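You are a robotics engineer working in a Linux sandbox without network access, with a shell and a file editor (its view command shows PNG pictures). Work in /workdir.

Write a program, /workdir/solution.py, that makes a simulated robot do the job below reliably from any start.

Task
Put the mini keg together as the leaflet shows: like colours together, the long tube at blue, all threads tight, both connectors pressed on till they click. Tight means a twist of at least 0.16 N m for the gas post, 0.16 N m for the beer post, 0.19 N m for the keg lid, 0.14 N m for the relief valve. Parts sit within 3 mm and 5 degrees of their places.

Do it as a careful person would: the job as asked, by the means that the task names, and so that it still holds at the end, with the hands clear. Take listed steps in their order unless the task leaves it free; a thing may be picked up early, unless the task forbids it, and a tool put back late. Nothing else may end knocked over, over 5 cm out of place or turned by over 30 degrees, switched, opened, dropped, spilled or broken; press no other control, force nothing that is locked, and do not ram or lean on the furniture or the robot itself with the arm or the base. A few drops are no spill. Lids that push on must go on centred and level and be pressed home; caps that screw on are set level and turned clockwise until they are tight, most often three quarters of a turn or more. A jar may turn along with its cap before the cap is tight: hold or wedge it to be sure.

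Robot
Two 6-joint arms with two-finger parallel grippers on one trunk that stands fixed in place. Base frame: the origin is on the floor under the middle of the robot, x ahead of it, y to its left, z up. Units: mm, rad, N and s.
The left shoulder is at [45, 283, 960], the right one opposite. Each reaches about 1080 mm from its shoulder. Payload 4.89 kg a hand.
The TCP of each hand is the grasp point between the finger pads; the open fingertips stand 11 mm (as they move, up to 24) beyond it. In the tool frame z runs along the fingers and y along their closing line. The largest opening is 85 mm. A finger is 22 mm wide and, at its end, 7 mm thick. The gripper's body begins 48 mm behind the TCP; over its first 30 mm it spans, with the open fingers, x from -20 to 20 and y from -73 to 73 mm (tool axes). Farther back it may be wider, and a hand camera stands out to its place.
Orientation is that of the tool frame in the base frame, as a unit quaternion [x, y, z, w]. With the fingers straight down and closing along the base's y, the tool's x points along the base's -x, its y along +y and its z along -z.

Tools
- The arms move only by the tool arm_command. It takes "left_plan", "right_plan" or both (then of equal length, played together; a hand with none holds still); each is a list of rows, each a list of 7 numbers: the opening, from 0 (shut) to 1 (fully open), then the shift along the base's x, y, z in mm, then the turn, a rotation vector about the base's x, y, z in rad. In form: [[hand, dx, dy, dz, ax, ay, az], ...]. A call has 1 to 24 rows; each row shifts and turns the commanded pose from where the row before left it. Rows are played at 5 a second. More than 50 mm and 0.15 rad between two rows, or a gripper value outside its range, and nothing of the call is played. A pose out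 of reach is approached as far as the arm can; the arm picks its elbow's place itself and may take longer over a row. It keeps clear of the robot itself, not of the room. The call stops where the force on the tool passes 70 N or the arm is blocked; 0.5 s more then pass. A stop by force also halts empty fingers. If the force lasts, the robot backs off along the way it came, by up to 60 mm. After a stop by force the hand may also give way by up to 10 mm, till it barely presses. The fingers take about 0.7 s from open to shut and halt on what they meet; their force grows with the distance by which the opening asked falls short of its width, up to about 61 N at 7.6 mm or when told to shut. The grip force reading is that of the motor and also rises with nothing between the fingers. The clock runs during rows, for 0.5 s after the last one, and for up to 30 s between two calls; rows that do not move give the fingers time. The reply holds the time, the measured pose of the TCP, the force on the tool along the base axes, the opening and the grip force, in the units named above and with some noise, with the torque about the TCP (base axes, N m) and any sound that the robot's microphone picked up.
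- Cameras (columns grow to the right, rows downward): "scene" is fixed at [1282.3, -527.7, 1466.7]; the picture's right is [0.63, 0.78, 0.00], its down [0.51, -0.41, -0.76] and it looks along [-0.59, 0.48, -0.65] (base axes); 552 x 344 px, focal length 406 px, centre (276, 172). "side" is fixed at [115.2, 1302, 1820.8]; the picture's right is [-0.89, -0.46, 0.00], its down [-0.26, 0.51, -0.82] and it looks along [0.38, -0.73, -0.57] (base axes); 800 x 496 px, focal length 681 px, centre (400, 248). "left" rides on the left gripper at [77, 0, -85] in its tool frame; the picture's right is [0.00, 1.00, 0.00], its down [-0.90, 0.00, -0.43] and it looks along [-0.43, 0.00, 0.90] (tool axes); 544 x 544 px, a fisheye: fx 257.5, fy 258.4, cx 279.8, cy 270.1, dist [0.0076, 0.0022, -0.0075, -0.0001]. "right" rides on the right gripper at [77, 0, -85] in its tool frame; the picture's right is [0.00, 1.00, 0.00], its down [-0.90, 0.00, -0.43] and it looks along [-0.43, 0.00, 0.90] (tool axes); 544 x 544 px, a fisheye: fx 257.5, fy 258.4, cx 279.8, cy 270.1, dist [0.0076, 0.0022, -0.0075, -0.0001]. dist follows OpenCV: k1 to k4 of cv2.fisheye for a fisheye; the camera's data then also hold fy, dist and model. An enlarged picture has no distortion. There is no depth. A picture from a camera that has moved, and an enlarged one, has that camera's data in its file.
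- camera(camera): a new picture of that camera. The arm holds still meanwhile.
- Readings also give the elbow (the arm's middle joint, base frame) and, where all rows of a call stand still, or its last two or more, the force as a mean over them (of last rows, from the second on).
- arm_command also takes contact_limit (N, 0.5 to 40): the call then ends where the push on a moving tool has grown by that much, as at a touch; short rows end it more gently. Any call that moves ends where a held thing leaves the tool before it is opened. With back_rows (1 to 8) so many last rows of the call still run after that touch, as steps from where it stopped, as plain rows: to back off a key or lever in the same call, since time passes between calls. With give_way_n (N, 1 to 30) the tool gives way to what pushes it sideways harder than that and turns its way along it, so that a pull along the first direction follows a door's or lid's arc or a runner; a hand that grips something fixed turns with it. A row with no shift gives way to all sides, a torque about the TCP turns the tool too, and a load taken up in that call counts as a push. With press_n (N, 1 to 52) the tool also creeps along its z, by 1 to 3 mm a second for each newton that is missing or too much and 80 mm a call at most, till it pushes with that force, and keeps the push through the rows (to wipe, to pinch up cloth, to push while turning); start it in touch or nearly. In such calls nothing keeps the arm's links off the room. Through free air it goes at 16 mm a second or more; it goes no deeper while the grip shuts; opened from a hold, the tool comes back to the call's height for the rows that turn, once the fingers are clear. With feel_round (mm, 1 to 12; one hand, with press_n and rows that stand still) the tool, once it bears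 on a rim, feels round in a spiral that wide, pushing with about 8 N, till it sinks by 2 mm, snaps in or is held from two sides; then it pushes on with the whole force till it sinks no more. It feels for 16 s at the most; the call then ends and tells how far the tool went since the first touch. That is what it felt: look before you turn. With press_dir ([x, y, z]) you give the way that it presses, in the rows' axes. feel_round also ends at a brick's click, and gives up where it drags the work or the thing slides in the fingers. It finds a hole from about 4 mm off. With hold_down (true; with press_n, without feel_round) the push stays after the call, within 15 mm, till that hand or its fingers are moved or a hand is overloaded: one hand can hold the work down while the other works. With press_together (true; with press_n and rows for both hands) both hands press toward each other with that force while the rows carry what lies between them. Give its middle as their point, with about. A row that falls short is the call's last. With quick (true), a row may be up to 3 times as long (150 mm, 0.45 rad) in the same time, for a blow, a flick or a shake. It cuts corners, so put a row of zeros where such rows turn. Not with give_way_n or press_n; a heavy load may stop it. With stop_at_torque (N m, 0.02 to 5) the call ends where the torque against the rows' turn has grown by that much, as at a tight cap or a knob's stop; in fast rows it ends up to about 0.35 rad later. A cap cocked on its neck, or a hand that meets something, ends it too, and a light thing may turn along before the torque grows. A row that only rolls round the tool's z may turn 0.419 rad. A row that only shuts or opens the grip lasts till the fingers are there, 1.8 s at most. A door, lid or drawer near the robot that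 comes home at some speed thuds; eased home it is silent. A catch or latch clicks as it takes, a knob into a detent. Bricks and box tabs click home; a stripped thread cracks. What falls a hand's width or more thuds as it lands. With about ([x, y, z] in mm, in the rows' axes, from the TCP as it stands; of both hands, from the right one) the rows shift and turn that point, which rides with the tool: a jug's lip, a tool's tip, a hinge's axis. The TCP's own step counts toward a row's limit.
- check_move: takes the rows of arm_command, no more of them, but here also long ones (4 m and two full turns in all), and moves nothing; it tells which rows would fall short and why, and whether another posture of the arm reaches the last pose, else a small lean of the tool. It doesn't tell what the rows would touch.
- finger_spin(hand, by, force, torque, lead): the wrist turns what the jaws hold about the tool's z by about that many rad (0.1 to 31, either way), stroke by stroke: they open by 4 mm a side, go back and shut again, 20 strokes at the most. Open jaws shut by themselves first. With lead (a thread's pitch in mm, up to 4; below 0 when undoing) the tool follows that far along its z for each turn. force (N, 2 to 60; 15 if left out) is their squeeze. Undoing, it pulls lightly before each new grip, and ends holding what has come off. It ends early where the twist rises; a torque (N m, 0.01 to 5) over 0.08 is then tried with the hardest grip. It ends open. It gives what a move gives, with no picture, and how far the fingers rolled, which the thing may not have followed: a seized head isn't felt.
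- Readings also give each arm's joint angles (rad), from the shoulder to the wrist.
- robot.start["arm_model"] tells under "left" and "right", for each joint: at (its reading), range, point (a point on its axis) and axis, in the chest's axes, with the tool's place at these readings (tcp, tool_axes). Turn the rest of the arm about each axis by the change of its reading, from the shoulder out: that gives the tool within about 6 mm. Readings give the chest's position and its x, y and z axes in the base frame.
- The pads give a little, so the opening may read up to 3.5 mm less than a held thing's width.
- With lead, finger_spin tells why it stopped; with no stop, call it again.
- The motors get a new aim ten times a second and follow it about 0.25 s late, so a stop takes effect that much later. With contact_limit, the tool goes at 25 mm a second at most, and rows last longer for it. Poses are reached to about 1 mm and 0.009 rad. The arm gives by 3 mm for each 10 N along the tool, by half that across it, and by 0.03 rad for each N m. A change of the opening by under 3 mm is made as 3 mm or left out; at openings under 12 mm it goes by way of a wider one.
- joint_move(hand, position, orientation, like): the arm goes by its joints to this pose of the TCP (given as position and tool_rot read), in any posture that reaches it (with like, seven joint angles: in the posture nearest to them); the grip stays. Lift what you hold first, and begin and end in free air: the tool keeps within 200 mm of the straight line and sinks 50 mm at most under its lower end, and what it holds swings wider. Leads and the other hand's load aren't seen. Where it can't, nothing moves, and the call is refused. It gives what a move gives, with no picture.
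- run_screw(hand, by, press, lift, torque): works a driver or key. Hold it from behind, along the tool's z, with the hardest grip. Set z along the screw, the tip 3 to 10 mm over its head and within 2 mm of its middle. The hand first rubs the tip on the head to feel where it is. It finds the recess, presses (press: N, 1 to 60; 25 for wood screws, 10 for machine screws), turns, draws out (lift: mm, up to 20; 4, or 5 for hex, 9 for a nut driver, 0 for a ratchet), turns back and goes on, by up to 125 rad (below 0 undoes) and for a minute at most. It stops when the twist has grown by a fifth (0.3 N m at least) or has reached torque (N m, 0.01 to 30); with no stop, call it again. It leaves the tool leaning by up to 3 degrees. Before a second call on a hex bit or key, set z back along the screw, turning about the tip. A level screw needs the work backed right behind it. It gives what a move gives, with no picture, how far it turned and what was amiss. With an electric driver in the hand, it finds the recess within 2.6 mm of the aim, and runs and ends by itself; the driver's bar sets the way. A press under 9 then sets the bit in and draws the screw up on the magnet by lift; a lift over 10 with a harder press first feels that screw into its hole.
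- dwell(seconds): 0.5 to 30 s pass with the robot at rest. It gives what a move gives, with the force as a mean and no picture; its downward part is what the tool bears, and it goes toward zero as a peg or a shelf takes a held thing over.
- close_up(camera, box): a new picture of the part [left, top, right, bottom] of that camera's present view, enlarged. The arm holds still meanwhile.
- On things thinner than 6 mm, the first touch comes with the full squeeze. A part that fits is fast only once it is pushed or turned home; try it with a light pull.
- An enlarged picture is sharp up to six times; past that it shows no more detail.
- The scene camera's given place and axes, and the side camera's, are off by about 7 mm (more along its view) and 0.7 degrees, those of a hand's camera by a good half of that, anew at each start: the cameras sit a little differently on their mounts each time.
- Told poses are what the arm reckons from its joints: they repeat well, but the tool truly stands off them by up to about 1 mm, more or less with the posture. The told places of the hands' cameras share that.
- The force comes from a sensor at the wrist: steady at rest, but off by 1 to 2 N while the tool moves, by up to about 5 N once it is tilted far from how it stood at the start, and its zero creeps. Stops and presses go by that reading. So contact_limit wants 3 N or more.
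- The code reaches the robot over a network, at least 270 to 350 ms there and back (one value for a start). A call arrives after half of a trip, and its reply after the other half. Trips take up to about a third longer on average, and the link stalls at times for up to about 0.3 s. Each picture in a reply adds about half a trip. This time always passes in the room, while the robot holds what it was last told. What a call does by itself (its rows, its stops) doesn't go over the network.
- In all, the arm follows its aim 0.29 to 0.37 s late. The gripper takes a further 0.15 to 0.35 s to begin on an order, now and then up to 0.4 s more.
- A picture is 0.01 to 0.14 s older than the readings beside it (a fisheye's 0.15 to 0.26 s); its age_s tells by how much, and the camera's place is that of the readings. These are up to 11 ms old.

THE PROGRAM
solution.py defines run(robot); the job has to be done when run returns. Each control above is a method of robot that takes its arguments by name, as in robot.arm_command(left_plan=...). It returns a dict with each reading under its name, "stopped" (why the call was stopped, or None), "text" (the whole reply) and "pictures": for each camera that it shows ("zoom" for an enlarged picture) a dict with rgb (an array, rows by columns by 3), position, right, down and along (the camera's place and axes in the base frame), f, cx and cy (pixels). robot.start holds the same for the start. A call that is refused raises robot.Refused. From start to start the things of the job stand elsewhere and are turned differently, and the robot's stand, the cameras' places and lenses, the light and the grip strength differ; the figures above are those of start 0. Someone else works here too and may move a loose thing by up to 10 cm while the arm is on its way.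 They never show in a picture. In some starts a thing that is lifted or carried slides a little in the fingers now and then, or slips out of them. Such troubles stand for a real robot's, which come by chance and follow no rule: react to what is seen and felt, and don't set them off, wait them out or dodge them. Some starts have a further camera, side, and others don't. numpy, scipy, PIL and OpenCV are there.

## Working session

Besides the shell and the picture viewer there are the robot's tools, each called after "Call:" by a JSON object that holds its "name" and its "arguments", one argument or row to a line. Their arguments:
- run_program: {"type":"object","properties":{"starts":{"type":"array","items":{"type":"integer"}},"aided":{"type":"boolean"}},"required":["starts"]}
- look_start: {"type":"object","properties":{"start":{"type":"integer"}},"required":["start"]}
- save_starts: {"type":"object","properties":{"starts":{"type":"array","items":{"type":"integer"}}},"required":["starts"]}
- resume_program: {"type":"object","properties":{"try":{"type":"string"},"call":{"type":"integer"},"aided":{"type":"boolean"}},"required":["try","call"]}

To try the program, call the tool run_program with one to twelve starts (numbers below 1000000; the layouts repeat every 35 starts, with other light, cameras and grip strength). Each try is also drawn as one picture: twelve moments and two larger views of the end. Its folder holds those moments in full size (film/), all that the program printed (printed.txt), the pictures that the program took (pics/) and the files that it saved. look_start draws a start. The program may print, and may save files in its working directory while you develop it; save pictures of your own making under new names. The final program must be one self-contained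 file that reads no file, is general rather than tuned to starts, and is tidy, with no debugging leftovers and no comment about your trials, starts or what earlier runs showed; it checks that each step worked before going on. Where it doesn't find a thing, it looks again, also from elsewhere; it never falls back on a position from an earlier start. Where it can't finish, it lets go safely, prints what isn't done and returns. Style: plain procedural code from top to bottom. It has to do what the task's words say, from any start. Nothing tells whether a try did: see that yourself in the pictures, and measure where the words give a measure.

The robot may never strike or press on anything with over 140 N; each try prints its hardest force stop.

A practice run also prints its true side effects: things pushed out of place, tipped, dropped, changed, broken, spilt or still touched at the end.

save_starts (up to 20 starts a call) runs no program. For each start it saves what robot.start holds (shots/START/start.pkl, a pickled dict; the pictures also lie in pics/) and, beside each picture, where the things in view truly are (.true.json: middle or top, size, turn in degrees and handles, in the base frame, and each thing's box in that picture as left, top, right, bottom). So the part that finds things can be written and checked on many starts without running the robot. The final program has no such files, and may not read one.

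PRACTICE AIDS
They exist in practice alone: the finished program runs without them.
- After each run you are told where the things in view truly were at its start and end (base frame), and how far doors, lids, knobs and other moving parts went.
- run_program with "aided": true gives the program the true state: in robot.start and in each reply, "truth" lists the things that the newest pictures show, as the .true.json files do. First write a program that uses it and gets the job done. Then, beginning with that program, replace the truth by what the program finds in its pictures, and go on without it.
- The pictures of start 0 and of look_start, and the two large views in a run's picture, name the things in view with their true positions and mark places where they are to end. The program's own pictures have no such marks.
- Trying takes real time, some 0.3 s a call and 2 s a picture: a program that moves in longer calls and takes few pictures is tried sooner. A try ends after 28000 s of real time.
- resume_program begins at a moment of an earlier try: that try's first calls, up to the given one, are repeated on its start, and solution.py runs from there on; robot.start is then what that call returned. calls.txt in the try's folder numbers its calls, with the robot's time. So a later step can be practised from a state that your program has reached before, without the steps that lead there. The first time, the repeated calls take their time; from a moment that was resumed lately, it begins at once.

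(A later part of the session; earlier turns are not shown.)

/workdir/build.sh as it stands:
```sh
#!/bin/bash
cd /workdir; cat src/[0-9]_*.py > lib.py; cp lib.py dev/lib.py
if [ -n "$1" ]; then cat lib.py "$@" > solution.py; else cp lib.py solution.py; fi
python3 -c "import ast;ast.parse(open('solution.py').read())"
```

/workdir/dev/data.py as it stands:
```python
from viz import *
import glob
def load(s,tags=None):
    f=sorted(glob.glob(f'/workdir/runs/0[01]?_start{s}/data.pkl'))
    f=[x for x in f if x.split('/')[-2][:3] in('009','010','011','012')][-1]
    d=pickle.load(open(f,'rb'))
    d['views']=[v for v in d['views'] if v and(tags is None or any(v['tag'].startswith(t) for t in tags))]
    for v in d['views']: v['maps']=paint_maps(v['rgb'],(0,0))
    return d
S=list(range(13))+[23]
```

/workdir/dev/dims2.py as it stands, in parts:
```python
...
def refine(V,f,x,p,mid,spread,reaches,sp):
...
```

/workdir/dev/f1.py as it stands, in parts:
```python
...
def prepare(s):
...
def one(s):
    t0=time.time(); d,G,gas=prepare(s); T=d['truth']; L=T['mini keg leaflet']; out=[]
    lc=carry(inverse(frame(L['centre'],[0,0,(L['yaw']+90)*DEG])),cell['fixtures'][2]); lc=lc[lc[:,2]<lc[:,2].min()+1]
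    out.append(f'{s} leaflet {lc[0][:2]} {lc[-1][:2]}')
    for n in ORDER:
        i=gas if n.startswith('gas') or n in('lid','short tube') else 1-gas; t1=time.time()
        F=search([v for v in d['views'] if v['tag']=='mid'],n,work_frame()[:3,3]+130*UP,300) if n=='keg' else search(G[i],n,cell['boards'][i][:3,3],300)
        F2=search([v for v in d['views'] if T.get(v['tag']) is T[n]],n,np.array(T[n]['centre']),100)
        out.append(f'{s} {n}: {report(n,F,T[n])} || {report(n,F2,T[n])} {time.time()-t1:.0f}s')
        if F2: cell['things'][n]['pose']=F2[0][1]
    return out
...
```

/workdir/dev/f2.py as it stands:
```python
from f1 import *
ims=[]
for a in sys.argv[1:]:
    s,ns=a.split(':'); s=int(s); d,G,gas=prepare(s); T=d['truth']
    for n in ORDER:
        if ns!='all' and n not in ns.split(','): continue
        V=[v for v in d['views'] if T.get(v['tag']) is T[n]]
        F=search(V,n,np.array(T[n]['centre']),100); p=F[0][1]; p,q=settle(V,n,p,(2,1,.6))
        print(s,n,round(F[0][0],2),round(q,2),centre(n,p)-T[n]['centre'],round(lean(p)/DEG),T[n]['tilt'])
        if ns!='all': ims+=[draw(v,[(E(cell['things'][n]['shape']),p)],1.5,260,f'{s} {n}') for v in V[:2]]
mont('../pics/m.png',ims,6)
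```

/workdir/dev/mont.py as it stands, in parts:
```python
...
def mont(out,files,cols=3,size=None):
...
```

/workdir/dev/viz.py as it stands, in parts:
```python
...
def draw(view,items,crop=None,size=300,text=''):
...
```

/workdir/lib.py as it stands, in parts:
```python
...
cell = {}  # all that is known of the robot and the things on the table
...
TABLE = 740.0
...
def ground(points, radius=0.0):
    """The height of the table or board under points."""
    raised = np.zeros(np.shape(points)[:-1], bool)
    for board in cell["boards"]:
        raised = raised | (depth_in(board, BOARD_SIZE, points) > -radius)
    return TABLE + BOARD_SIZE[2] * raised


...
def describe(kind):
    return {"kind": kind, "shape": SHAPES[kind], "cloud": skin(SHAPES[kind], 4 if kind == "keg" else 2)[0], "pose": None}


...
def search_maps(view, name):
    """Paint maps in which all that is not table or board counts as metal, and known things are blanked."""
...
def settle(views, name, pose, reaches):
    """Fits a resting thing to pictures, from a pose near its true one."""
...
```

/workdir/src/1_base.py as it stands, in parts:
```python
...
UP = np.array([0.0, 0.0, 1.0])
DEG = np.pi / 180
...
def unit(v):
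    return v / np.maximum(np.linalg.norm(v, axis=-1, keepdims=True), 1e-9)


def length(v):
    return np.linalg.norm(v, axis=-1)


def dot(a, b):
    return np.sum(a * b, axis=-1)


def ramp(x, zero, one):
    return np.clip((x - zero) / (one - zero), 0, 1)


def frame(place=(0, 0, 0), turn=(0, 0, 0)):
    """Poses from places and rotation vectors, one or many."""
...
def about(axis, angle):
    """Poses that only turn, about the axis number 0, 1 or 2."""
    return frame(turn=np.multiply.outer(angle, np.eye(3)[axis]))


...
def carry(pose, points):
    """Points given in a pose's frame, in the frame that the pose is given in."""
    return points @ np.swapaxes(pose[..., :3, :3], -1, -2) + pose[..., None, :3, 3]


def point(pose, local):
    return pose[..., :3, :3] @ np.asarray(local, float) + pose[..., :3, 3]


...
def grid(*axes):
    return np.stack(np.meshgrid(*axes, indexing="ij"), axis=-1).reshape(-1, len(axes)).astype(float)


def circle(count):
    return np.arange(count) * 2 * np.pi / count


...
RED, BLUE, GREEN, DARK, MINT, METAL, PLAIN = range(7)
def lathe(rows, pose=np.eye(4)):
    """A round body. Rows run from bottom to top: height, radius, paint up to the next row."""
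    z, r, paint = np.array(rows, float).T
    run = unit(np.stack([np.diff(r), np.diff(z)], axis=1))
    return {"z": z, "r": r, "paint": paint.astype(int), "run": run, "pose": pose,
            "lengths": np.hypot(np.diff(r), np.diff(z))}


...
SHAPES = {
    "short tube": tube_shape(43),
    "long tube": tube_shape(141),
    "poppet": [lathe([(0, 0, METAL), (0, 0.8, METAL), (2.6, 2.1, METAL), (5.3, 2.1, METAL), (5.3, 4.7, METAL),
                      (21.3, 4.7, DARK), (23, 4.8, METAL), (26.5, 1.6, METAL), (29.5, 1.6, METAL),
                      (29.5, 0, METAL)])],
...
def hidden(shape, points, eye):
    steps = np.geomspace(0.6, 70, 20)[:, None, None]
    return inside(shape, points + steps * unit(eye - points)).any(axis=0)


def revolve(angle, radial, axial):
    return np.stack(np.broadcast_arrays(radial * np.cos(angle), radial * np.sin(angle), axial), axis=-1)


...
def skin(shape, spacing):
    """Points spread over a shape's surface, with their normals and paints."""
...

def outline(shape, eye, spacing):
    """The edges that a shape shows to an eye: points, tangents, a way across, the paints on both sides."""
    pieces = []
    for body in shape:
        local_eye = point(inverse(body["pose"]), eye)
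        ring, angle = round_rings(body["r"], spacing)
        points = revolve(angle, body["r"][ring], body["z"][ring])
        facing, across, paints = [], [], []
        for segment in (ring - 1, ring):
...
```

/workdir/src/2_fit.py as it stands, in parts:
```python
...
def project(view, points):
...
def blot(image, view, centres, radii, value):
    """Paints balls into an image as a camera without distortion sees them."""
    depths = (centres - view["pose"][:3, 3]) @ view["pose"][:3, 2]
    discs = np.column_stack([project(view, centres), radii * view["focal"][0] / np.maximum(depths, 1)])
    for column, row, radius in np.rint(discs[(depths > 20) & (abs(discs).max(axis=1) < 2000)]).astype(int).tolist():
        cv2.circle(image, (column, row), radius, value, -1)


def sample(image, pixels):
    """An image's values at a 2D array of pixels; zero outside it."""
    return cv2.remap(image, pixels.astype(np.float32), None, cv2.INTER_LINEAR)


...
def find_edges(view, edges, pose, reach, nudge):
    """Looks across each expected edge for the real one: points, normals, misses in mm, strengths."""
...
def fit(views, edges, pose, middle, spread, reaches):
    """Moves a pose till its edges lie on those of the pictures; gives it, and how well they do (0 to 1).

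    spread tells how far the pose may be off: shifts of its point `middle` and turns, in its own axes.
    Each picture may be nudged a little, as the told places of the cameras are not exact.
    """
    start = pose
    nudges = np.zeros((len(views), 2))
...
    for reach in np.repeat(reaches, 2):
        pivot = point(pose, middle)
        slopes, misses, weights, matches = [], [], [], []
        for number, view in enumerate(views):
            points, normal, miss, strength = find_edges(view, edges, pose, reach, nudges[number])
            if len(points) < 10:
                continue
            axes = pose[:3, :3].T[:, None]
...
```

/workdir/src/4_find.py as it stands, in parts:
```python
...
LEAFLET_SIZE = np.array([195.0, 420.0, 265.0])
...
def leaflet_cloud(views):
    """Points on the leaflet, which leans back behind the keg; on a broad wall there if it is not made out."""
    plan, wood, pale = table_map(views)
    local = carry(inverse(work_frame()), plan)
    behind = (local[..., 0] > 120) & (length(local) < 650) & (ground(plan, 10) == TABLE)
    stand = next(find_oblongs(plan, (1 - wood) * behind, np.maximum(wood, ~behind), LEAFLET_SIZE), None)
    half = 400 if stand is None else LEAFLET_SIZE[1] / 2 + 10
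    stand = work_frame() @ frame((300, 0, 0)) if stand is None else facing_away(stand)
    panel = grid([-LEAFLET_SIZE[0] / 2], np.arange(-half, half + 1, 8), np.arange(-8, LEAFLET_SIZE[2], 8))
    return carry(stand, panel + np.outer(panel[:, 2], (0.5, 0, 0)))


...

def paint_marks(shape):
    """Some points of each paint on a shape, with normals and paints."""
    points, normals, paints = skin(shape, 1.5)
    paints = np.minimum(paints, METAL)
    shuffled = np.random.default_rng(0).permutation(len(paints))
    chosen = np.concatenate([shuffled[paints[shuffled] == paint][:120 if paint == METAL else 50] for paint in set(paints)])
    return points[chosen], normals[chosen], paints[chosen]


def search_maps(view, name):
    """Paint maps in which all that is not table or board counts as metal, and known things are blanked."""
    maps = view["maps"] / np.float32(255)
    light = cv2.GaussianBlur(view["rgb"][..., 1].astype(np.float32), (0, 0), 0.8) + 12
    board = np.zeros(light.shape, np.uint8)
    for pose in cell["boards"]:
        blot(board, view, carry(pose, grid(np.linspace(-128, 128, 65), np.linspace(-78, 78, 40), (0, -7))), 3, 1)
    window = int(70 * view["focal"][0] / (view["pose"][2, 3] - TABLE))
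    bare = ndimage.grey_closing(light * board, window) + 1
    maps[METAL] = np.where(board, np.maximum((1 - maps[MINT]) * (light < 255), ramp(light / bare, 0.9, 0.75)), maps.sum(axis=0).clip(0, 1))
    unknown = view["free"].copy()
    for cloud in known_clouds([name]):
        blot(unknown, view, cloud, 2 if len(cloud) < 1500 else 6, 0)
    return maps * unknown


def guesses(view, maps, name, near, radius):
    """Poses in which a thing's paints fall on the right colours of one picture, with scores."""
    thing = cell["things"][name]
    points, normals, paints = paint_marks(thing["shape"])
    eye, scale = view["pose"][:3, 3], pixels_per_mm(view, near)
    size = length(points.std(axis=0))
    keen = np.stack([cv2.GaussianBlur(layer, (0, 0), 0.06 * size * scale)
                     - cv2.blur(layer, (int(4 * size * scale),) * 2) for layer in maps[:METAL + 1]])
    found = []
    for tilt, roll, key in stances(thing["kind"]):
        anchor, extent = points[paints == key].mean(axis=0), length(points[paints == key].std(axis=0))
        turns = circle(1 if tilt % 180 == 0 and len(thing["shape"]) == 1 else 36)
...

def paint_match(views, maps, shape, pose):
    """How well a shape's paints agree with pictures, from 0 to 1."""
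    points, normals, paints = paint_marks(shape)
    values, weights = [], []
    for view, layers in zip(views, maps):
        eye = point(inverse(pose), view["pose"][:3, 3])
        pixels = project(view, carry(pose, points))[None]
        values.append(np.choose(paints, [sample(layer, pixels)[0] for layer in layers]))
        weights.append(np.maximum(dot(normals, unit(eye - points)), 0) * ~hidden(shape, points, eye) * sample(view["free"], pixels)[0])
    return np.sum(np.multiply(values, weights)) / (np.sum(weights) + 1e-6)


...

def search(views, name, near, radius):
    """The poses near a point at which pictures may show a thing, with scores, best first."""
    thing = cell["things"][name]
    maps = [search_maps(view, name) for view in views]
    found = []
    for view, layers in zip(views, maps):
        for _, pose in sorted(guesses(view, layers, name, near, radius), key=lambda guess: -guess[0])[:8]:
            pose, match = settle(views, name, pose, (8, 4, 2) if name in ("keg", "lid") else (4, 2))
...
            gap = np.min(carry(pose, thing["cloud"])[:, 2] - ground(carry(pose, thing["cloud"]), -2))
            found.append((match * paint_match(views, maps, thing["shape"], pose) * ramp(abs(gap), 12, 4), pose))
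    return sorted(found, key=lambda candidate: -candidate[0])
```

View /workdir/pics/m.png

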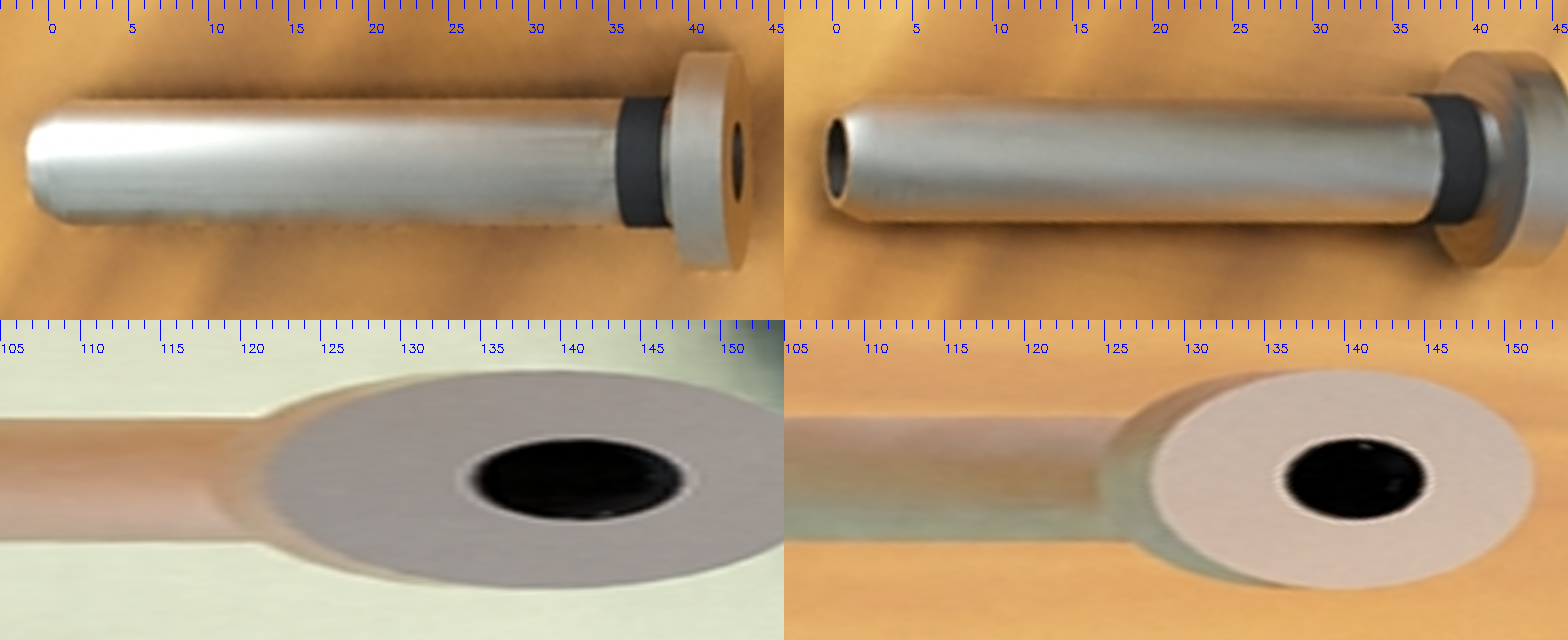

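```bash
cd /workdir; cat > ed.py <<'E'
def sub(p,a,b,n=1):
    p='/workdir/src/'+[f for f in sorted(__import__('os').listdir('/workdir/src')) if f.startswith(str(p))][0]; s=open(p).read()
    if isinstance(a,tuple):
        i=s.index(a[0]); j=s.index(a[1],i) if a[1] else len(s); s=s[:i]+b+s[j:]
    else:
        assert s.count(a)>=1 and (n==0 or s.count(a)==n),(a,s.count(a)); s=s.replace(a,b)
    open(p,'w').write(s)
E
python3 - <<'E'
from ed import sub
sub(1,('    return [lathe([(0, 0, PLAIN), (0, 3.8, METAL)','def post_shape'),'''    return [lathe([(0, 0, DARK), (0, 2.7, METAL), (2, 3.85, METAL), (top - 6.8, 3.85, DARK), (top - 6.6, 4.05, DARK),
                   (top - 4, 4.05, METAL), (top - 3, 3.85, METAL), (top - 3, 6.85, METAL), (top, 6.85, METAL),
                   (top, 2.5, DARK), (top, 0, DARK)])]


''')
sub(2,'1 / 0.4 ** 2 if','1 / 0.1 ** 2 if')
sub(2,'ramp(warm, 0.02, -0.03) * ramp(warm, -0.3, -0.2) * ramp(yellow, 0.03, 0.1)','ramp(warm, 0.08, 0.02) * ramp(warm, -0.3, -0.2) * ramp(yellow - warm, 0.11, 0.18)')
sub(4,'''            gap = np.min(''','''            if name.endswith("connector") and match > 0.2:
                pose, match = settle(views, name, best_roll(views, maps, thing["shape"], pose), (3, 2))
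            gap = np.min(''')
sub(4,'''def shape_edges(''','''def best_roll(views, maps, shape, pose):
    """A connector's pose, turned about its axis till its barb lies on metal beside its body."""
    rolls = pose @ about(2, circle(24))
    barb = carry(rolls, skin(shape[1:], 3)[0])
    scores = np.zeros(len(rolls))
    for view, layers in zip(views, maps):
        metal = layers[METAL].copy()
        blot(metal, view, carry(pose, skin(shape[:1], 2)[0]), 2, 0.4)
        scores += sample(metal, project(view, barb)).mean(axis=1)
        scores += [2 * find_edges(view, shape_edges(shape[1:], 1.5), roll, 2, 0)[3].sum() / 100 for roll in rolls]
    return rolls[scores.argmax()]


def shape_edges(''')
E
./build.sh; cd dev; export OMP_NUM_THREADS=1 OPENBLAS_NUM_THREADS=1; time python3 f1.py > /tmp/f1.txt; grep leaflet /tmp/f1.txt | xargs; grep BAD /tmp/f1.txt; python3 - <<'E'
import re,collections,numpy as np
R=collections.defaultdict(list)
for l in open('/tmp/f1.txt'):
    m=re.findall(r'([\d.]+) \(([\d.]+)\|([\d.]+)\) e([\d.]+)',l)
    if len(m)==2: R[l.split(':')[0].split(' ',1)[1]].append(np.array(m,float).ravel())
for n,a in R.items():
    a=np.array(a); print(n,'survey min %.2f false %.2f | close min %.2f med %.2f false %.2f flipratio %.2f err %.1f'%(a[:,0].min(),a[:,1].max(),a[:,4].min(),np.median(a[:,4]),a[:,5].max(),(a[:,6]/a[:,4]).max(),np.median(a[:,7])))
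E
```

```text
0 leaflet [-106.48 -219.56] [-106.48 220.44]
0 long tube: 0.12 (0.12|0.00) e376.1 t180 az0 BAD || 0.10 (0.10|0.00) e99.2 t180 az0 BAD 4s
0 gas poppet: 0.14 (0.04|0.13) e5.2 t25 az-104 BAD || 0.25 (0.10|0.09) e1.6 t1 az-111 3s
0 beer poppet: 0.11 (0.08|0.08) e11.4 t90 az147 BAD || 0.10 (0.10|0.02) e59.7 t90 az151 BAD 2s
keg survey min 0.20 false 0.05 | close min 0.23 med 0.23 false 0.08 flipratio 0.00 err 1.9
long tube survey min 0.12 false 0.12 | close min 0.10 med 0.10 false 0.10 flipratio 0.00 err 99.2
lid survey min 0.13 false 0.09 | close min 0.16 med 0.16 false 0.00 flipratio 0.00 err 2.6
gas connector survey min 0.26 false 0.08 | close min 0.23 med 0.23 false 0.03 flipratio 0.13 err 1.8
beer connector survey min 0.38 false 0.07 | close min 0.32 med 0.32 false 0.00 flipratio 0.09 err 1.6
gas post survey min 0.25 false 0.00 | close min 0.35 med 0.35 false 0.00 flipratio 0.26 err 2.3
beer post survey min 0.38 false 0.00 | close min 0.38 med 0.38 false 0.00 flipratio 0.37 err 2.3
valve survey min 0.31 false 0.02 | close min 0.28 med 0.28 false 0.00 flipratio 0.25 err 1.6
short tube survey min 0.15 false 0.11 | close min 0.27 med 0.27 false 0.02 flipratio 0.33 err 1.6
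gas poppet survey min 0.14 false 0.04 | close min 0.25 med 0.25 false 0.10 flipratio 0.36 err 1.6
beer poppet survey min 0.11 false 0.08 | close min 0.10 med 0.10 false 0.10 flipratio 0.20 err 59.7/workdir/dev/lib.py:320: RuntimeWarning: Mean of empty slice.
  scale = pixels_per_mm(view, points.mean(axis=0))
numpy/_core/_methods.py:136: RuntimeWarning: invalid value encountered in divide
  ret = um.true_divide(
multiprocessing.pool.RemoteTraceback: 
"""
Traceback (most recent call last):
  File "/workdir/dev/f1.py", line 32, in one
    F2=search([v for v in d['views'] if T.get(v['tag']) is T[n]],n,np.array(T[n]['centre']),100)
  File "/workdir/dev/lib.py", line 899, in search
    pose, match = settle(views, name, best_roll(views, maps, thing["shape"], pose), (3, 2))
                                      ~~~~~~~~~^^^^^^^^^^^^^^^^^^^^^^^^^^^^^^^^^^^
  File "/workdir/dev/lib.py", line 872, in best_roll
    scores += [2 * find_edges(view, shape_edges(shape[1:], 1.5), roll, 2, 0)[3].sum() / 100 for roll in rolls]
                   ~~~~~~~~~~^^^^^^^^^^^^^^^^^^^^^^^^^^^^^^^^^^^^^^^^^^^^^^^
  File "/workdir/dev/lib.py", line 324, in find_edges
    colours = sample_blurred(view["rgb"], lines, 0.8 * max(step, 1))
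  File "/workdir/dev/lib.py", line 303, in sample_blurred
    low = np.clip(pixels.min(axis=(0, 1)) - 3 * blur - 1, 0, size - 2).astype(int)
                  ~~~~~~~~~~^^^^^^^^^^^^^
ValueError: zero-size array to reduction operation minimum which has no identity
"""

The above exception was the direct cause of the following exception:

Traceback (most recent call last):
  File "/workdir/dev/f1.py", line 38, in <module>
    for o in mp.Pool(2).imap(one,[int(a) for a in sys.argv[1:]] or S): print('\n'.join(o),flush=True)
             ~~~~~~~~~~~~~~~^^^^^^^^^^^^^^^^^^^^^^^^^^^^^^^^^^^^^^^^^
ValueError: zero-size array to reduction operation minimum which has no identity

real	0m47.955s
user	1m21.650s
sys	0m0.990s
```

```bash
cd /workdir; python3 - <<'E'
from ed import sub
sub(2,'''    points = carry(pose, points)
    pixels = project(view, points)
    tangent =''','''    if not len(points):
        return points, points[:, :2], points[:, 0], points[:, 0]
    points = carry(pose, points)
    pixels = project(view, points)
    tangent =''')
E
./build.sh; cd dev; rm -f ../pics/m.png; cat > f4.py <<'E'
from f1 import *
ims=[]
for a in sys.argv[1:]:
    s,ns=a.split(':'); s=int(s); d,G,gas=prepare(s); T=d['truth']
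    for n in ns.split(','):
        V=[v for v in d['views'] if T.get(v['tag']) is T[n]]; c=np.array(T[n]['centre'],float)
        for v in V[:2]+[min(G[0]+G[1],key=lambda v:length(project(v,c)-272))]:
            m=search_maps(v,n); im=v['rgb'].copy(); cv2.circle(im,project(v,c).astype(int).tolist(),30,(255,0,255),1)
            ims+=[im,(np.dstack([m[METAL],m[MINT]/2,m[DARK]])*255).astype(np.uint8)]
mont('../pics/m.png',ims,6,260)
E
python3 f4.py "0:long tube,beer poppet" "2:long tube,beer poppet"
```

```text
(no output)
```

View /workdir/pics/m.png

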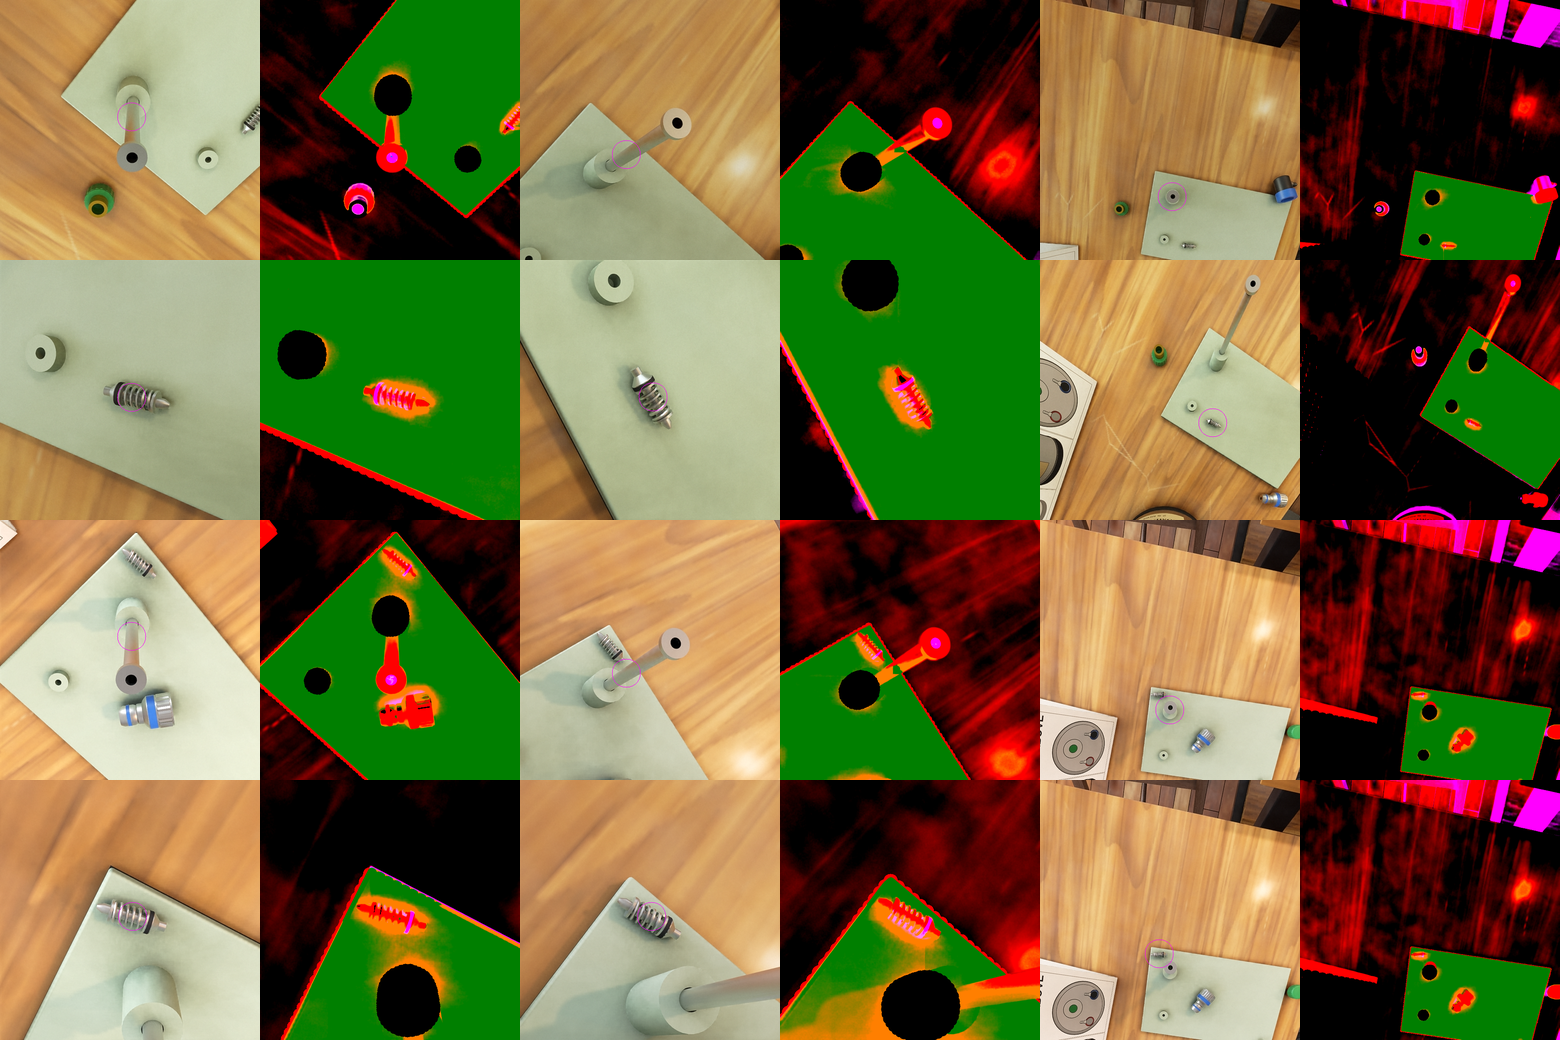

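```bash
cd /workdir; python3 - <<'E'
from ed import sub
sub(4,('''        anchor, extent = points[paints''','''        height = -carry'''),'''        stance = about(1, tilt * DEG) @ about(2, roll * DEG)
        telling = points[(paints == key) & (normals @ stance[2, :3] > -0.1) & ~hidden(thing["shape"], points, 1e4 * stance[2, :3])]
        anchor, extent = telling.mean(axis=0), length((telling @ stance[:2, :3].T).std(axis=0))
        turns = circle(1 if tilt % 180 == 0 and len(thing["shape"]) == 1 else 36)
        poses = about(2, turns) @ stance @ frame(-anchor)
''')
sub(2,'ramp(abs(warm + yellow), 0.75, 0.45)','ramp(abs(warm + yellow), 0.62, 0.38)')
E
./build.sh; cd dev; cat > fs.py <<'E'
import re,collections,numpy as np
R=collections.defaultdict(list)
for l in open('/tmp/f1.txt'):
    m=re.findall(r'([\d.]+) \(([\d.]+)\|([\d.]+)\) e([\d.]+)',l)
    if len(m)==2: R[l.split(':')[0].split(' ',1)[1]].append(np.array(m,float).ravel())
for n,a in R.items():
    a=np.array(a); print(n,'survey min %.2f false %.2f | close min %.2f med %.2f false %.2f flipratio %.2f err %.1f'%(a[:,0].min(),a[:,1].max(),a[:,4].min(),np.median(a[:,4]),a[:,5].max(),(a[:,6]/a[:,4]).max(),np.median(a[:,7])))
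E
export OMP_NUM_THREADS=1 OPENBLAS_NUM_THREADS=1; time python3 f1.py > /tmp/f1.txt 2>&1; grep leaflet /tmp/f1.txt | sed 's/leaflet//;s/\.[0-9]*//g'| xargs; grep -E "BAD|NONE|Error" /tmp/f1.txt; python3 fs.py
```

```text
0 [-106 -219] [-106 220] 1 [-100 -225] [-115 214] 2 [-123 -192] [-69 243] 3 [ -99 -212] [-92 227] 4 [-121 -214] [-98 225] 5 [127 -97] [ 73 339] 6 [ -84 -225] [-107 213] 7 [ -89 -218] [-104 221 ] 8 [-105 -216] [-82 222] 9 [ -93 -222] [-108 217 ] 10 [ -88 -236 ] [-96 203] 11 [-103 -218] [-80 221] 12 [ -93 -220] [-101 219] 23 [-104 -227] [-97 212 ]
0 beer connector: 0.11 (0.08|0.06) e8.9 t3 az-112 BAD || 0.32 (0.00|0.02) e1.6 t0 az-72 6s
0 gas poppet: 0.13 (0.04|0.11) e4.3 t13 az-108 BAD || 0.24 (0.12|0.09) e1.6 t1 az-111 2s
1 long tube: 0.04 (0.04|0.00) e127.4 t1 az0 BAD || 0.23 (0.02|0.10) e1.8 t0 az0 3s
1 short tube: 0.10 (0.10|0.10) e410.6 t84 az0 BAD || 0.23 (0.05|0.04) e0.8 t0 az0 2s
2 long tube: 0.07 (0.04|0.00) e18.4 t180 az0 BAD || 0.25 (0.02|0.12) e1.1 t0 az0 3s
2 beer poppet: 0.22 (0.07|0.14) e4.1 t26 az-147 BAD || 0.13 (0.04|0.09) e1.6 t16 az-162 BAD 2s
3 long tube: 0.06 (0.06|0.00) e53.5 t180 az0 BAD || 0.24 (0.02|0.02) e1.1 t0 az0 3s
4 long tube: 0.08 (0.08|0.03) e206.0 t0 az0 BAD || 0.24 (0.02|0.02) e0.2 t0 az0 4s
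4 beer poppet: 0.18 (0.11|0.12) e2.0 t35 az116 BAD || 0.33 (0.04|0.23) e1.2 t0 az115 2s
5 long tube: 0.09 (0.09|0.04) e394.0 t85 az0 BAD || 0.22 (0.03|0.04) e0.4 t0 az0 4s
5 gas poppet: 0.15 (0.07|0.11) e6.1 t39 az-89 BAD || 0.25 (0.04|0.12) e0.7 t0 az112 2s
6 long tube: 0.09 (0.09|0.00) e390.8 t88 az0 BAD || 0.19 (0.02|0.08) e0.6 t0 az0 3s
6 lid: 0.08 (0.06|0.00) e7.5 t3 az0 BAD || 0.14 (0.00|0.00) e2.6 t3 az0 3s
7 long tube: 0.09 (0.09|0.00) e213.9 t0 az0 BAD || 0.23 (0.02|0.11) e0.8 t0 az0 3s
7 gas poppet: 0.14 (0.07|0.14) e9.3 t31 az-173 BAD || 0.13 (0.00|0.13) e8.4 t7 az-170 BAD 2s
8 long tube: 0.05 (0.05|0.01) e228.0 t0 az0 BAD || 0.24 (0.05|0.10) e0.9 t0 az0 3s
9 long tube: 0.04 (0.04|0.02) e230.7 t0 az0 BAD || 0.24 (0.03|0.02) e0.6 t0 az0 3s
9 beer poppet: 0.20 (0.07|0.15) e6.9 t39 az176 BAD || 0.35 (0.03|0.11) e0.7 t0 az-144 2s
10 long tube: 0.04 (0.04|0.00) e215.0 t0 az0 BAD || 0.20 (0.03|0.09) e1.2 t0 az0 3s
10 beer poppet: 0.12 (0.05|0.11) e6.7 t2 az30 BAD || 0.29 (0.05|0.12) e1.3 t0 az-159 3s
11 long tube: 0.05 (0.05|0.00) e187.9 t0 az0 BAD || 0.24 (0.02|0.03) e0.7 t0 az0 3s
11 gas poppet: 0.16 (0.16|0.06) e145.7 t3 az-93 BAD || 0.27 (0.03|0.09) e1.7 t0 az-58 3s
12 long tube: 0.06 (0.06|0.00) e210.5 t87 az0 BAD || 0.24 (0.04|0.02) e0.6 t0 az0 3s
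12 lid: 0.06 (0.06|0.00) e18.0 t9 az0 BAD || 0.17 (0.00|0.00) e1.4 t1 az0 3s
12 beer poppet: 0.14 (0.14|0.00) e237.1 t15 az104 BAD || 0.14 (0.08|0.10) e6.2 t2 az-12 BAD 2s
23 long tube: 0.11 (0.11|0.00) e250.0 t0 az0 BAD || 0.21 (0.02|0.01) e1.0 t0 az0 3s
23 lid: 0.10 (0.06|0.00) e8.6 t21 az0 BAD || 0.18 (0.00|0.00) e1.9 t1 az0 3s
keg survey min 0.20 false 0.09 | close min 0.23 med 0.29 false 0.17 flipratio 0.00 err 0.9
long tube survey min 0.04 false 0.11 | close min 0.19 med 0.24 false 0.05 flipratio 0.48 err 0.9
lid survey min 0.06 false 0.09 | close min 0.12 med 0.17 false 0.11 flipratio 0.00 err 1.9
gas connector survey min 0.17 false 0.13 | close min 0.16 med 0.29 false 0.11 flipratio 0.37 err 1.1
beer connector survey min 0.11 false 0.10 | close min 0.27 med 0.32 false 0.09 flipratio 0.18 err 1.0
gas post survey min 0.22 false 0.06 | close min 0.30 med 0.35 false 0.02 flipratio 0.41 err 0.9
beer post survey min 0.27 false 0.04 | close min 0.34 med 0.40 false 0.00 flipratio 0.44 err 1.0
valve survey min 0.28 false 0.02 | close min 0.27 med 0.31 false 0.00 flipratio 0.28 err 2.0
short tube survey min 0.10 false 0.17 | close min 0.21 med 0.29 false 0.22 flipratio 0.31 err 1.0
gas poppet survey min 0.13 false 0.16 | close min 0.13 med 0.27 false 0.15 flipratio 1.00 err 1.1
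beer poppet survey min 0.12 false 0.14 | close min 0.13 med 0.29 false 0.08 flipratio 0.76 err 1.4
real	5m2.451s
user	9m33.533s
sys	0m2.379s
```

```bash
cd /workdir/dev; rm -f ../pics/m.png; export OMP_NUM_THREADS=1 OPENBLAS_NUM_THREADS=1; python3 f2.py "7:gas poppet" "12:beer poppet,lid" "2:beer poppet" "4:beer poppet" "6:gas poppet,beer poppet,lid" "5:lid"; grep "short tube" /tmp/f1.txt
```

```text
7 gas poppet 0.13 0.23 [-4.76 -0.06  0.4 ] 95 90
12 lid 0.17 0.23 [ 1.15  0.13 -0.79] 2 0
12 beer poppet 0.08 0.17 [52.72 31.24  4.16] 96 90
2 beer poppet 0.13 0.27 [ 0.39  0.5  -1.71] 95 90
4 beer poppet 0.33 0.4 [-0.98 -0.37  0.65] 90 90
6 lid 0.14 0.19 [-0.54  1.02 -2.34] 2 0
6 gas poppet 0.24 0.34 [ 0.05  0.42 -0.72] 0 0
6 beer poppet 0.21 0.33 [ 0.23  0.11 -0.33] 0 0
5 lid 0.18 0.22 [ 0.39 -0.03 -1.17] 15 16
0 short tube: 0.16 (0.13|0.08) e2.4 t0 az0 || 0.27 (0.02|0.05) e1.6 t0 az0 2s
1 short tube: 0.10 (0.10|0.10) e410.6 t84 az0 BAD || 0.23 (0.05|0.04) e0.8 t0 az0 2s
2 short tube: 0.31 (0.07|0.10) e0.9 t2 az-148 || 0.29 (0.06|0.09) e1.2 t0 az-148 3s
3 short tube: 0.21 (0.11|0.06) e1.7 t0 az0 || 0.25 (0.04|0.04) e1.3 t0 az0 3s
4 short tube: 0.15 (0.12|0.00) e1.0 t0 az0 || 0.21 (0.03|0.01) e0.8 t0 az0 2s
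5 short tube: 0.23 (0.05|0.03) e2.0 t0 az0 || 0.32 (0.06|0.10) e1.1 t0 az0 2s
6 short tube: 0.22 (0.05|0.03) e0.7 t0 az0 || 0.28 (0.02|0.02) e0.8 t0 az0 2s
7 short tube: 0.29 (0.17|0.12) e0.9 t0 az0 || 0.29 (0.10|0.09) e1.1 t0 az0 2s
8 short tube: 0.24 (0.12|0.07) e1.5 t0 az0 || 0.33 (0.03|0.06) e0.5 t0 az0 2s
9 short tube: 0.22 (0.09|0.09) e1.3 t0 az0 || 0.27 (0.05|0.02) e0.8 t0 az0 2s
10 short tube: 0.20 (0.04|0.09) e3.2 t0 az0 || 0.32 (0.03|0.03) e0.6 t0 az0 2s
11 short tube: 0.25 (0.11|0.10) e2.0 t0 az0 || 0.32 (0.22|0.02) e0.9 t0 az0 2s
12 short tube: 0.29 (0.05|0.03) e0.7 t0 az0 || 0.34 (0.03|0.07) e1.1 t0 az0 2s
23 short tube: 0.23 (0.10|0.09) e2.1 t0 az0 || 0.34 (0.08|0.09) e1.1 t0 az0 2s
```

View /workdir/pics/m.png

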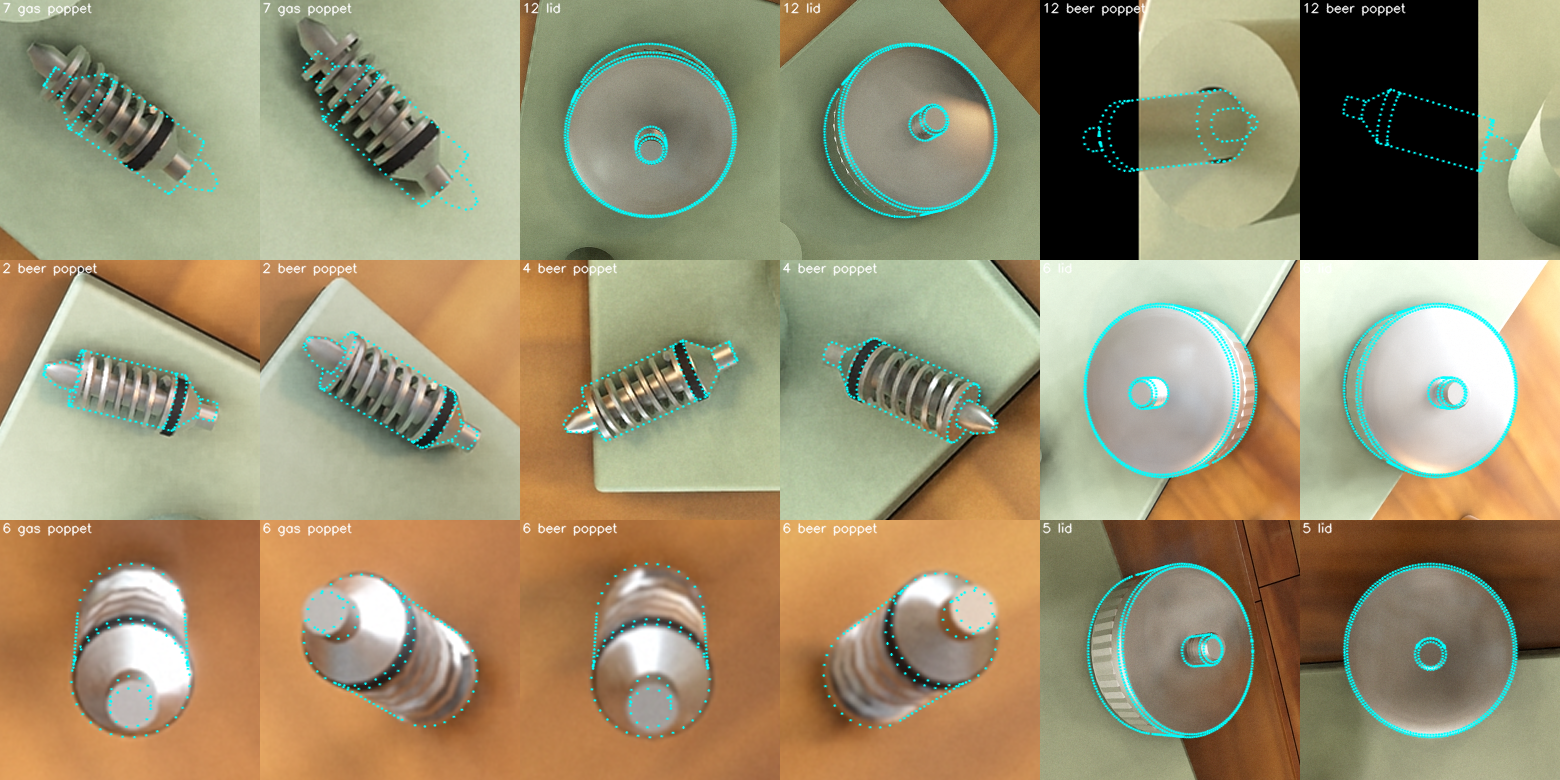

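```bash
cd /workdir; python3 - <<'E'
from ed import sub
sub(4,('def search(',''),'''def weigh(views, maps, name, pose):
    """Fits a guess to the pictures; gives its score and its pose."""
    thing = cell["things"][name]
    pose, match = settle(views, name, pose, (8, 4, 2) if name in ("keg", "lid") else (4, 2))
    cloud = carry(pose, thing["cloud"])
    gap = np.min(cloud[:, 2] - ground(cloud, -2))
    return match * paint_match(views, maps, thing, pose) * ramp(abs(gap), 12, 3), pose


def variations(views, maps, name, pose):
    """Other poses to try for a thing that seems to lie at one."""
    thing = cell["things"][name]
    if name.endswith("connector"):
        return [best_roll(views, maps, thing["shape"], pose)]
    if name == "lid":
        return frame(pose[:3, 3] + revolve(circle(6), 9, 0))
    if thing["kind"] not in ("poppet", "short tube") or abs(pose[2, 2]) > 0.9:
        return []
    middle = thing["cloud"].mean(axis=0)
    centre = point(pose, middle)
    level = frame((*centre[:2], ground(centre) + 5), np.arctan2(pose[1, 2], pose[0, 2]) * UP)
    changes = grid((-5, 0, 5), (-0.2, 0.2, np.pi - 0.2, np.pi + 0.2))
    return level @ frame(np.outer(changes[:, 0], (1, 0, 0))) @ about(2, changes[:, 1]) @ about(1, np.pi / 2) @ frame(-middle)


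def apart(name, found):
    """Of scored poses, the best one at each place, best first."""
    middle = cell["things"][name]["cloud"].mean(axis=0)
    kept = []
    for score, pose in sorted(found, key=lambda candidate: -candidate[0]):
        if all(length(point(pose, middle) - point(other, middle)) > 20 for _, other in kept):
            kept.append((score, pose))
    return kept


def search(views, name, near, radius):
    """The poses near a point at which pictures may show a thing, with scores, best first."""
    maps = [search_maps(view, name) for view in views]
    poses = [] if cell["things"][name]["pose"] is None else [cell["things"][name]["pose"]]
    for view, layers in zip(views, maps):
        poses += [pose for _, pose in sorted(guesses(view, layers, name, near, radius), key=lambda guess: -guess[0])[:8]]
    found = apart(name, [weigh(views, maps, name, pose) for pose in poses])
    for _, pose in found[:3]:
        found += [weigh(views, maps, name, other) for other in variations(views, maps, name, pose)]
    return apart(name, found)
''')
sub(4,'''def paint_match(views, maps, shape, pose):
    """How well a shape's paints agree with pictures, from 0 to 1."""
    points, normals, paints = paint_marks(shape)
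''','''def paint_match(views, maps, thing, pose):
    """How well a thing's paints agree with pictures, from 0 to 1."""
    points, normals, paints = thing["marks"]
''')
sub(4,'''        weights.append(np.maximum(dot(normals, unit(eye - points)), 0) * ~hidden(shape, points, eye) * sample(view["free"], pixels)[0])
    return np.sum(np.multiply(values, weights)) / (np.sum(weights) + 1e-6)''','''        shows = ~hidden(thing["shape"], points, eye) * sample(view["free"], pixels)[0]
        weights.append(np.maximum(dot(normals, unit(eye - points)), 0) * shows)
    return np.sum(np.multiply(values, weights)) / (np.sum(weights) + 2)''')
sub(4,'''    points, normals, paints = paint_marks(thing["shape"])''','''    points, normals, paints = thing["marks"]''')
s=open('/workdir/src/4_find.py').read(); i=s.index('def paint_marks'); j=s.index('def search_maps'); pm=s[i:j]; open('/workdir/src/4_find.py','w').write(s[:i]+s[j:])
sub(1,'def outline(',pm+'def outline(')
sub(3,'''    return {"kind": kind, "shape": SHAPES[kind], "cloud": skin(SHAPES[kind], 4 if kind == "keg" else 2)[0], "pose": None}''','''    return {"kind": kind, "shape": SHAPES[kind], "cloud": skin(SHAPES[kind], 4 if kind == "keg" else 2)[0],
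            "marks": paint_marks(SHAPES[kind]), "pose": None}''')
sub(4,'ramp(light / bare, 0.9, 0.75))','0.7 * ramp(light / bare, 0.9, 0.7))')
sub(4,'''np.maximum(wood, ~behind), LEAFLET_SIZE), None)''','''before, LEAFLET_SIZE), None)''')
sub(4,'''    stand = next(''','''    before = 2 * np.maximum(wood, ground(plan, 10) > TABLE) * ramp(local[..., 0], 500, 200)
    stand = next(''')
sub(2,'''    stiffness = np.concatenate([1 / np.square(spread), np.full(nudges.size, 1 / 0.1 ** 2 if len(views) > 1 else 1e6)])''','''    play = [max(0.1, 0.004 * (length(view["pose"][:3, 3] - point(pose, middle)) - 190)) for view in views]
    stiffness = 1 / np.square(np.concatenate([spread, np.repeat(play, 2) if len(views) > 1 else (1e-3, 1e-3)]))'''.replace('play','doubts'))
E
./build.sh; cd dev; cat > dims3.py <<'E'
from f1 import *
from dims2 import refine
def valve(rs,h,rc,h2,rt,ht): return [lathe([(0,0,DARK),(0,5.2,PLAIN),(0,rs,PLAIN),(h,rs,GREEN),(h,rc,GREEN),(h2,rc,GREEN),(ht,rt,GREEN),(ht,0,GREEN)])]
def lid(h0,r,h1,rs,hs,rt,ht): return [lathe([(h0,0,PLAIN),(h0,25,METAL),(h0,r,PLAIN),(h1,r,METAL),(h1,rs,METAL),(hs,rs,METAL),(ht,rt,METAL),(ht,0,METAL)])]
R={'lid':[],'valve':[]};ims=[]
for s in (1,3,4,6,7,8,12):
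    d,G,gas=prepare(s); T=d['truth']
    for n,f,x in(('lid',lid,[0,29,20,5,29,4,30]),('valve',valve,[8,12,12.5,25,11.5,26])):
        V=[v for v in d['views'] if v['tag']==n]; p=frame([*T[n]['centre'][:2],T[n]['foot_top_z'][0]-.5])
        x,p,q,e=refine(V,f,x,p,np.array([0,0,15.]),[3,3,1e-3,1e-4,1e-4,.1],[2,1.5,1,.7,.6],1.)
        R[n].append([*x,q])
        if s in(3,6,8): ims.append(draw(V[1],[(E(f(*x),2),p)],1.1,400))
for n in R: print(n,np.mean(R[n],0),np.std(R[n],0))
mont('../pics/m.png',ims[::2]+ims[1::2],3)
E
rm -f ../pics/m.png; python3 dims3.py
```

```text
lid [-1.02 28.73 18.35  4.73 29.74  3.99 30.79  0.27] [0.5  0.1  0.55 0.13 0.5  0.06 0.33 0.02]
valve [ 7.78 13.48 12.6  24.75 11.73 25.4   0.39] [0.16 0.7  0.03 0.43 0.27 0.57 0.04]
```

View /workdir/pics/m.png

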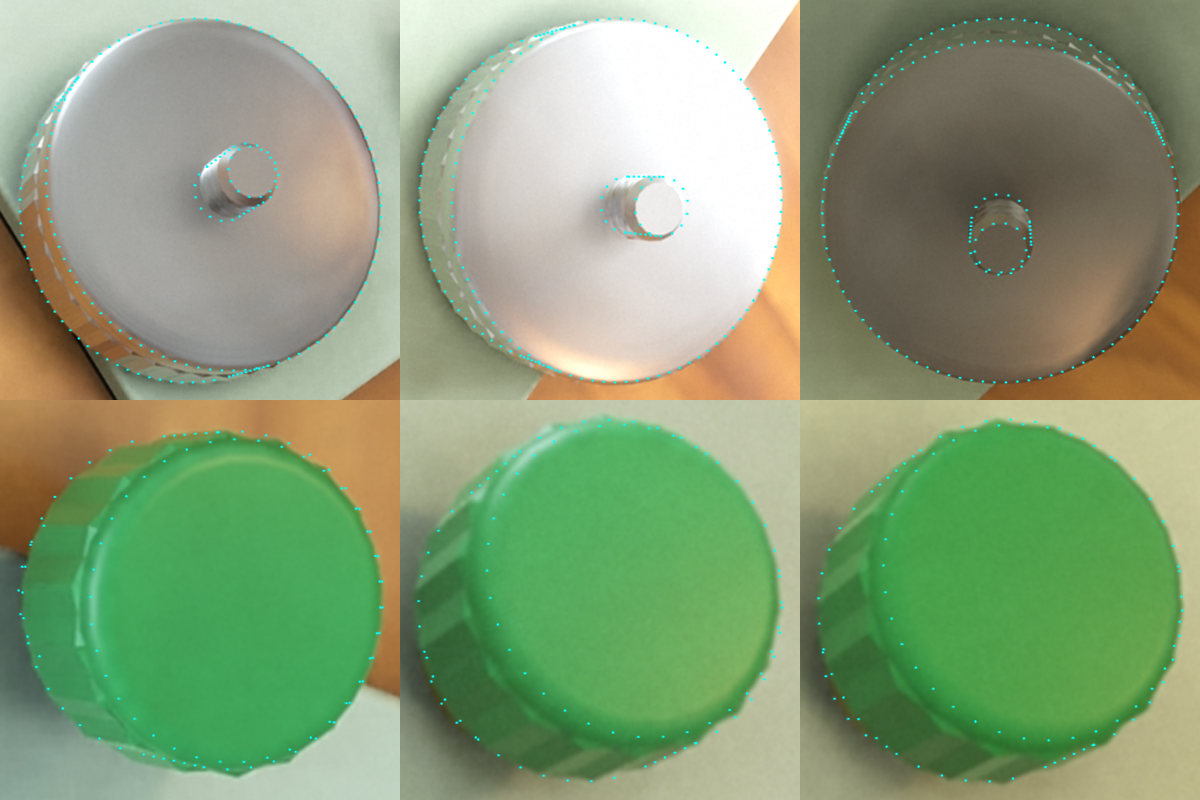

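```bash
cd /workdir; python3 - <<'E'
from ed import sub
sub(1,('    "lid": [lathe','    "gas connector"'),'''    "lid": [lathe([(0, 0, PLAIN), (0, 25, METAL), (0, 28.9, PLAIN), (17.3, 28.7, PLAIN), (19, 27.8, PLAIN),
                   (20, 26.2, PLAIN), (20, 4.8, METAL), (29, 4.8, METAL), (30, 4, METAL), (30, 0, METAL)])],
    "valve": [lathe([(0, 0, DARK), (0, 5.2, PLAIN), (0, 8, PLAIN), (12.3, 8, GREEN), (12.3, 12.5, GREEN),
                     (24, 12.6, GREEN), (25.2, 11.9, GREEN), (26, 10.6, GREEN), (26, 0, GREEN)])],
''')
E
./build.sh; cd dev; sed -i "s/^        F=search(\[v/        if n=='long tube': b=cell['boards'][i]; cell['things'][n]['pose']=b@frame((90,-40,0))\n        F=search([v/; s/^        F2=search/        cell['things'][n]['pose']=None; F2=search/" f1.py; export OMP_NUM_THREADS=1 OPENBLAS_NUM_THREADS=1; (python3 f1.py > /tmp/f1.txt 2>&1 &)
```

```text
(no output)
```

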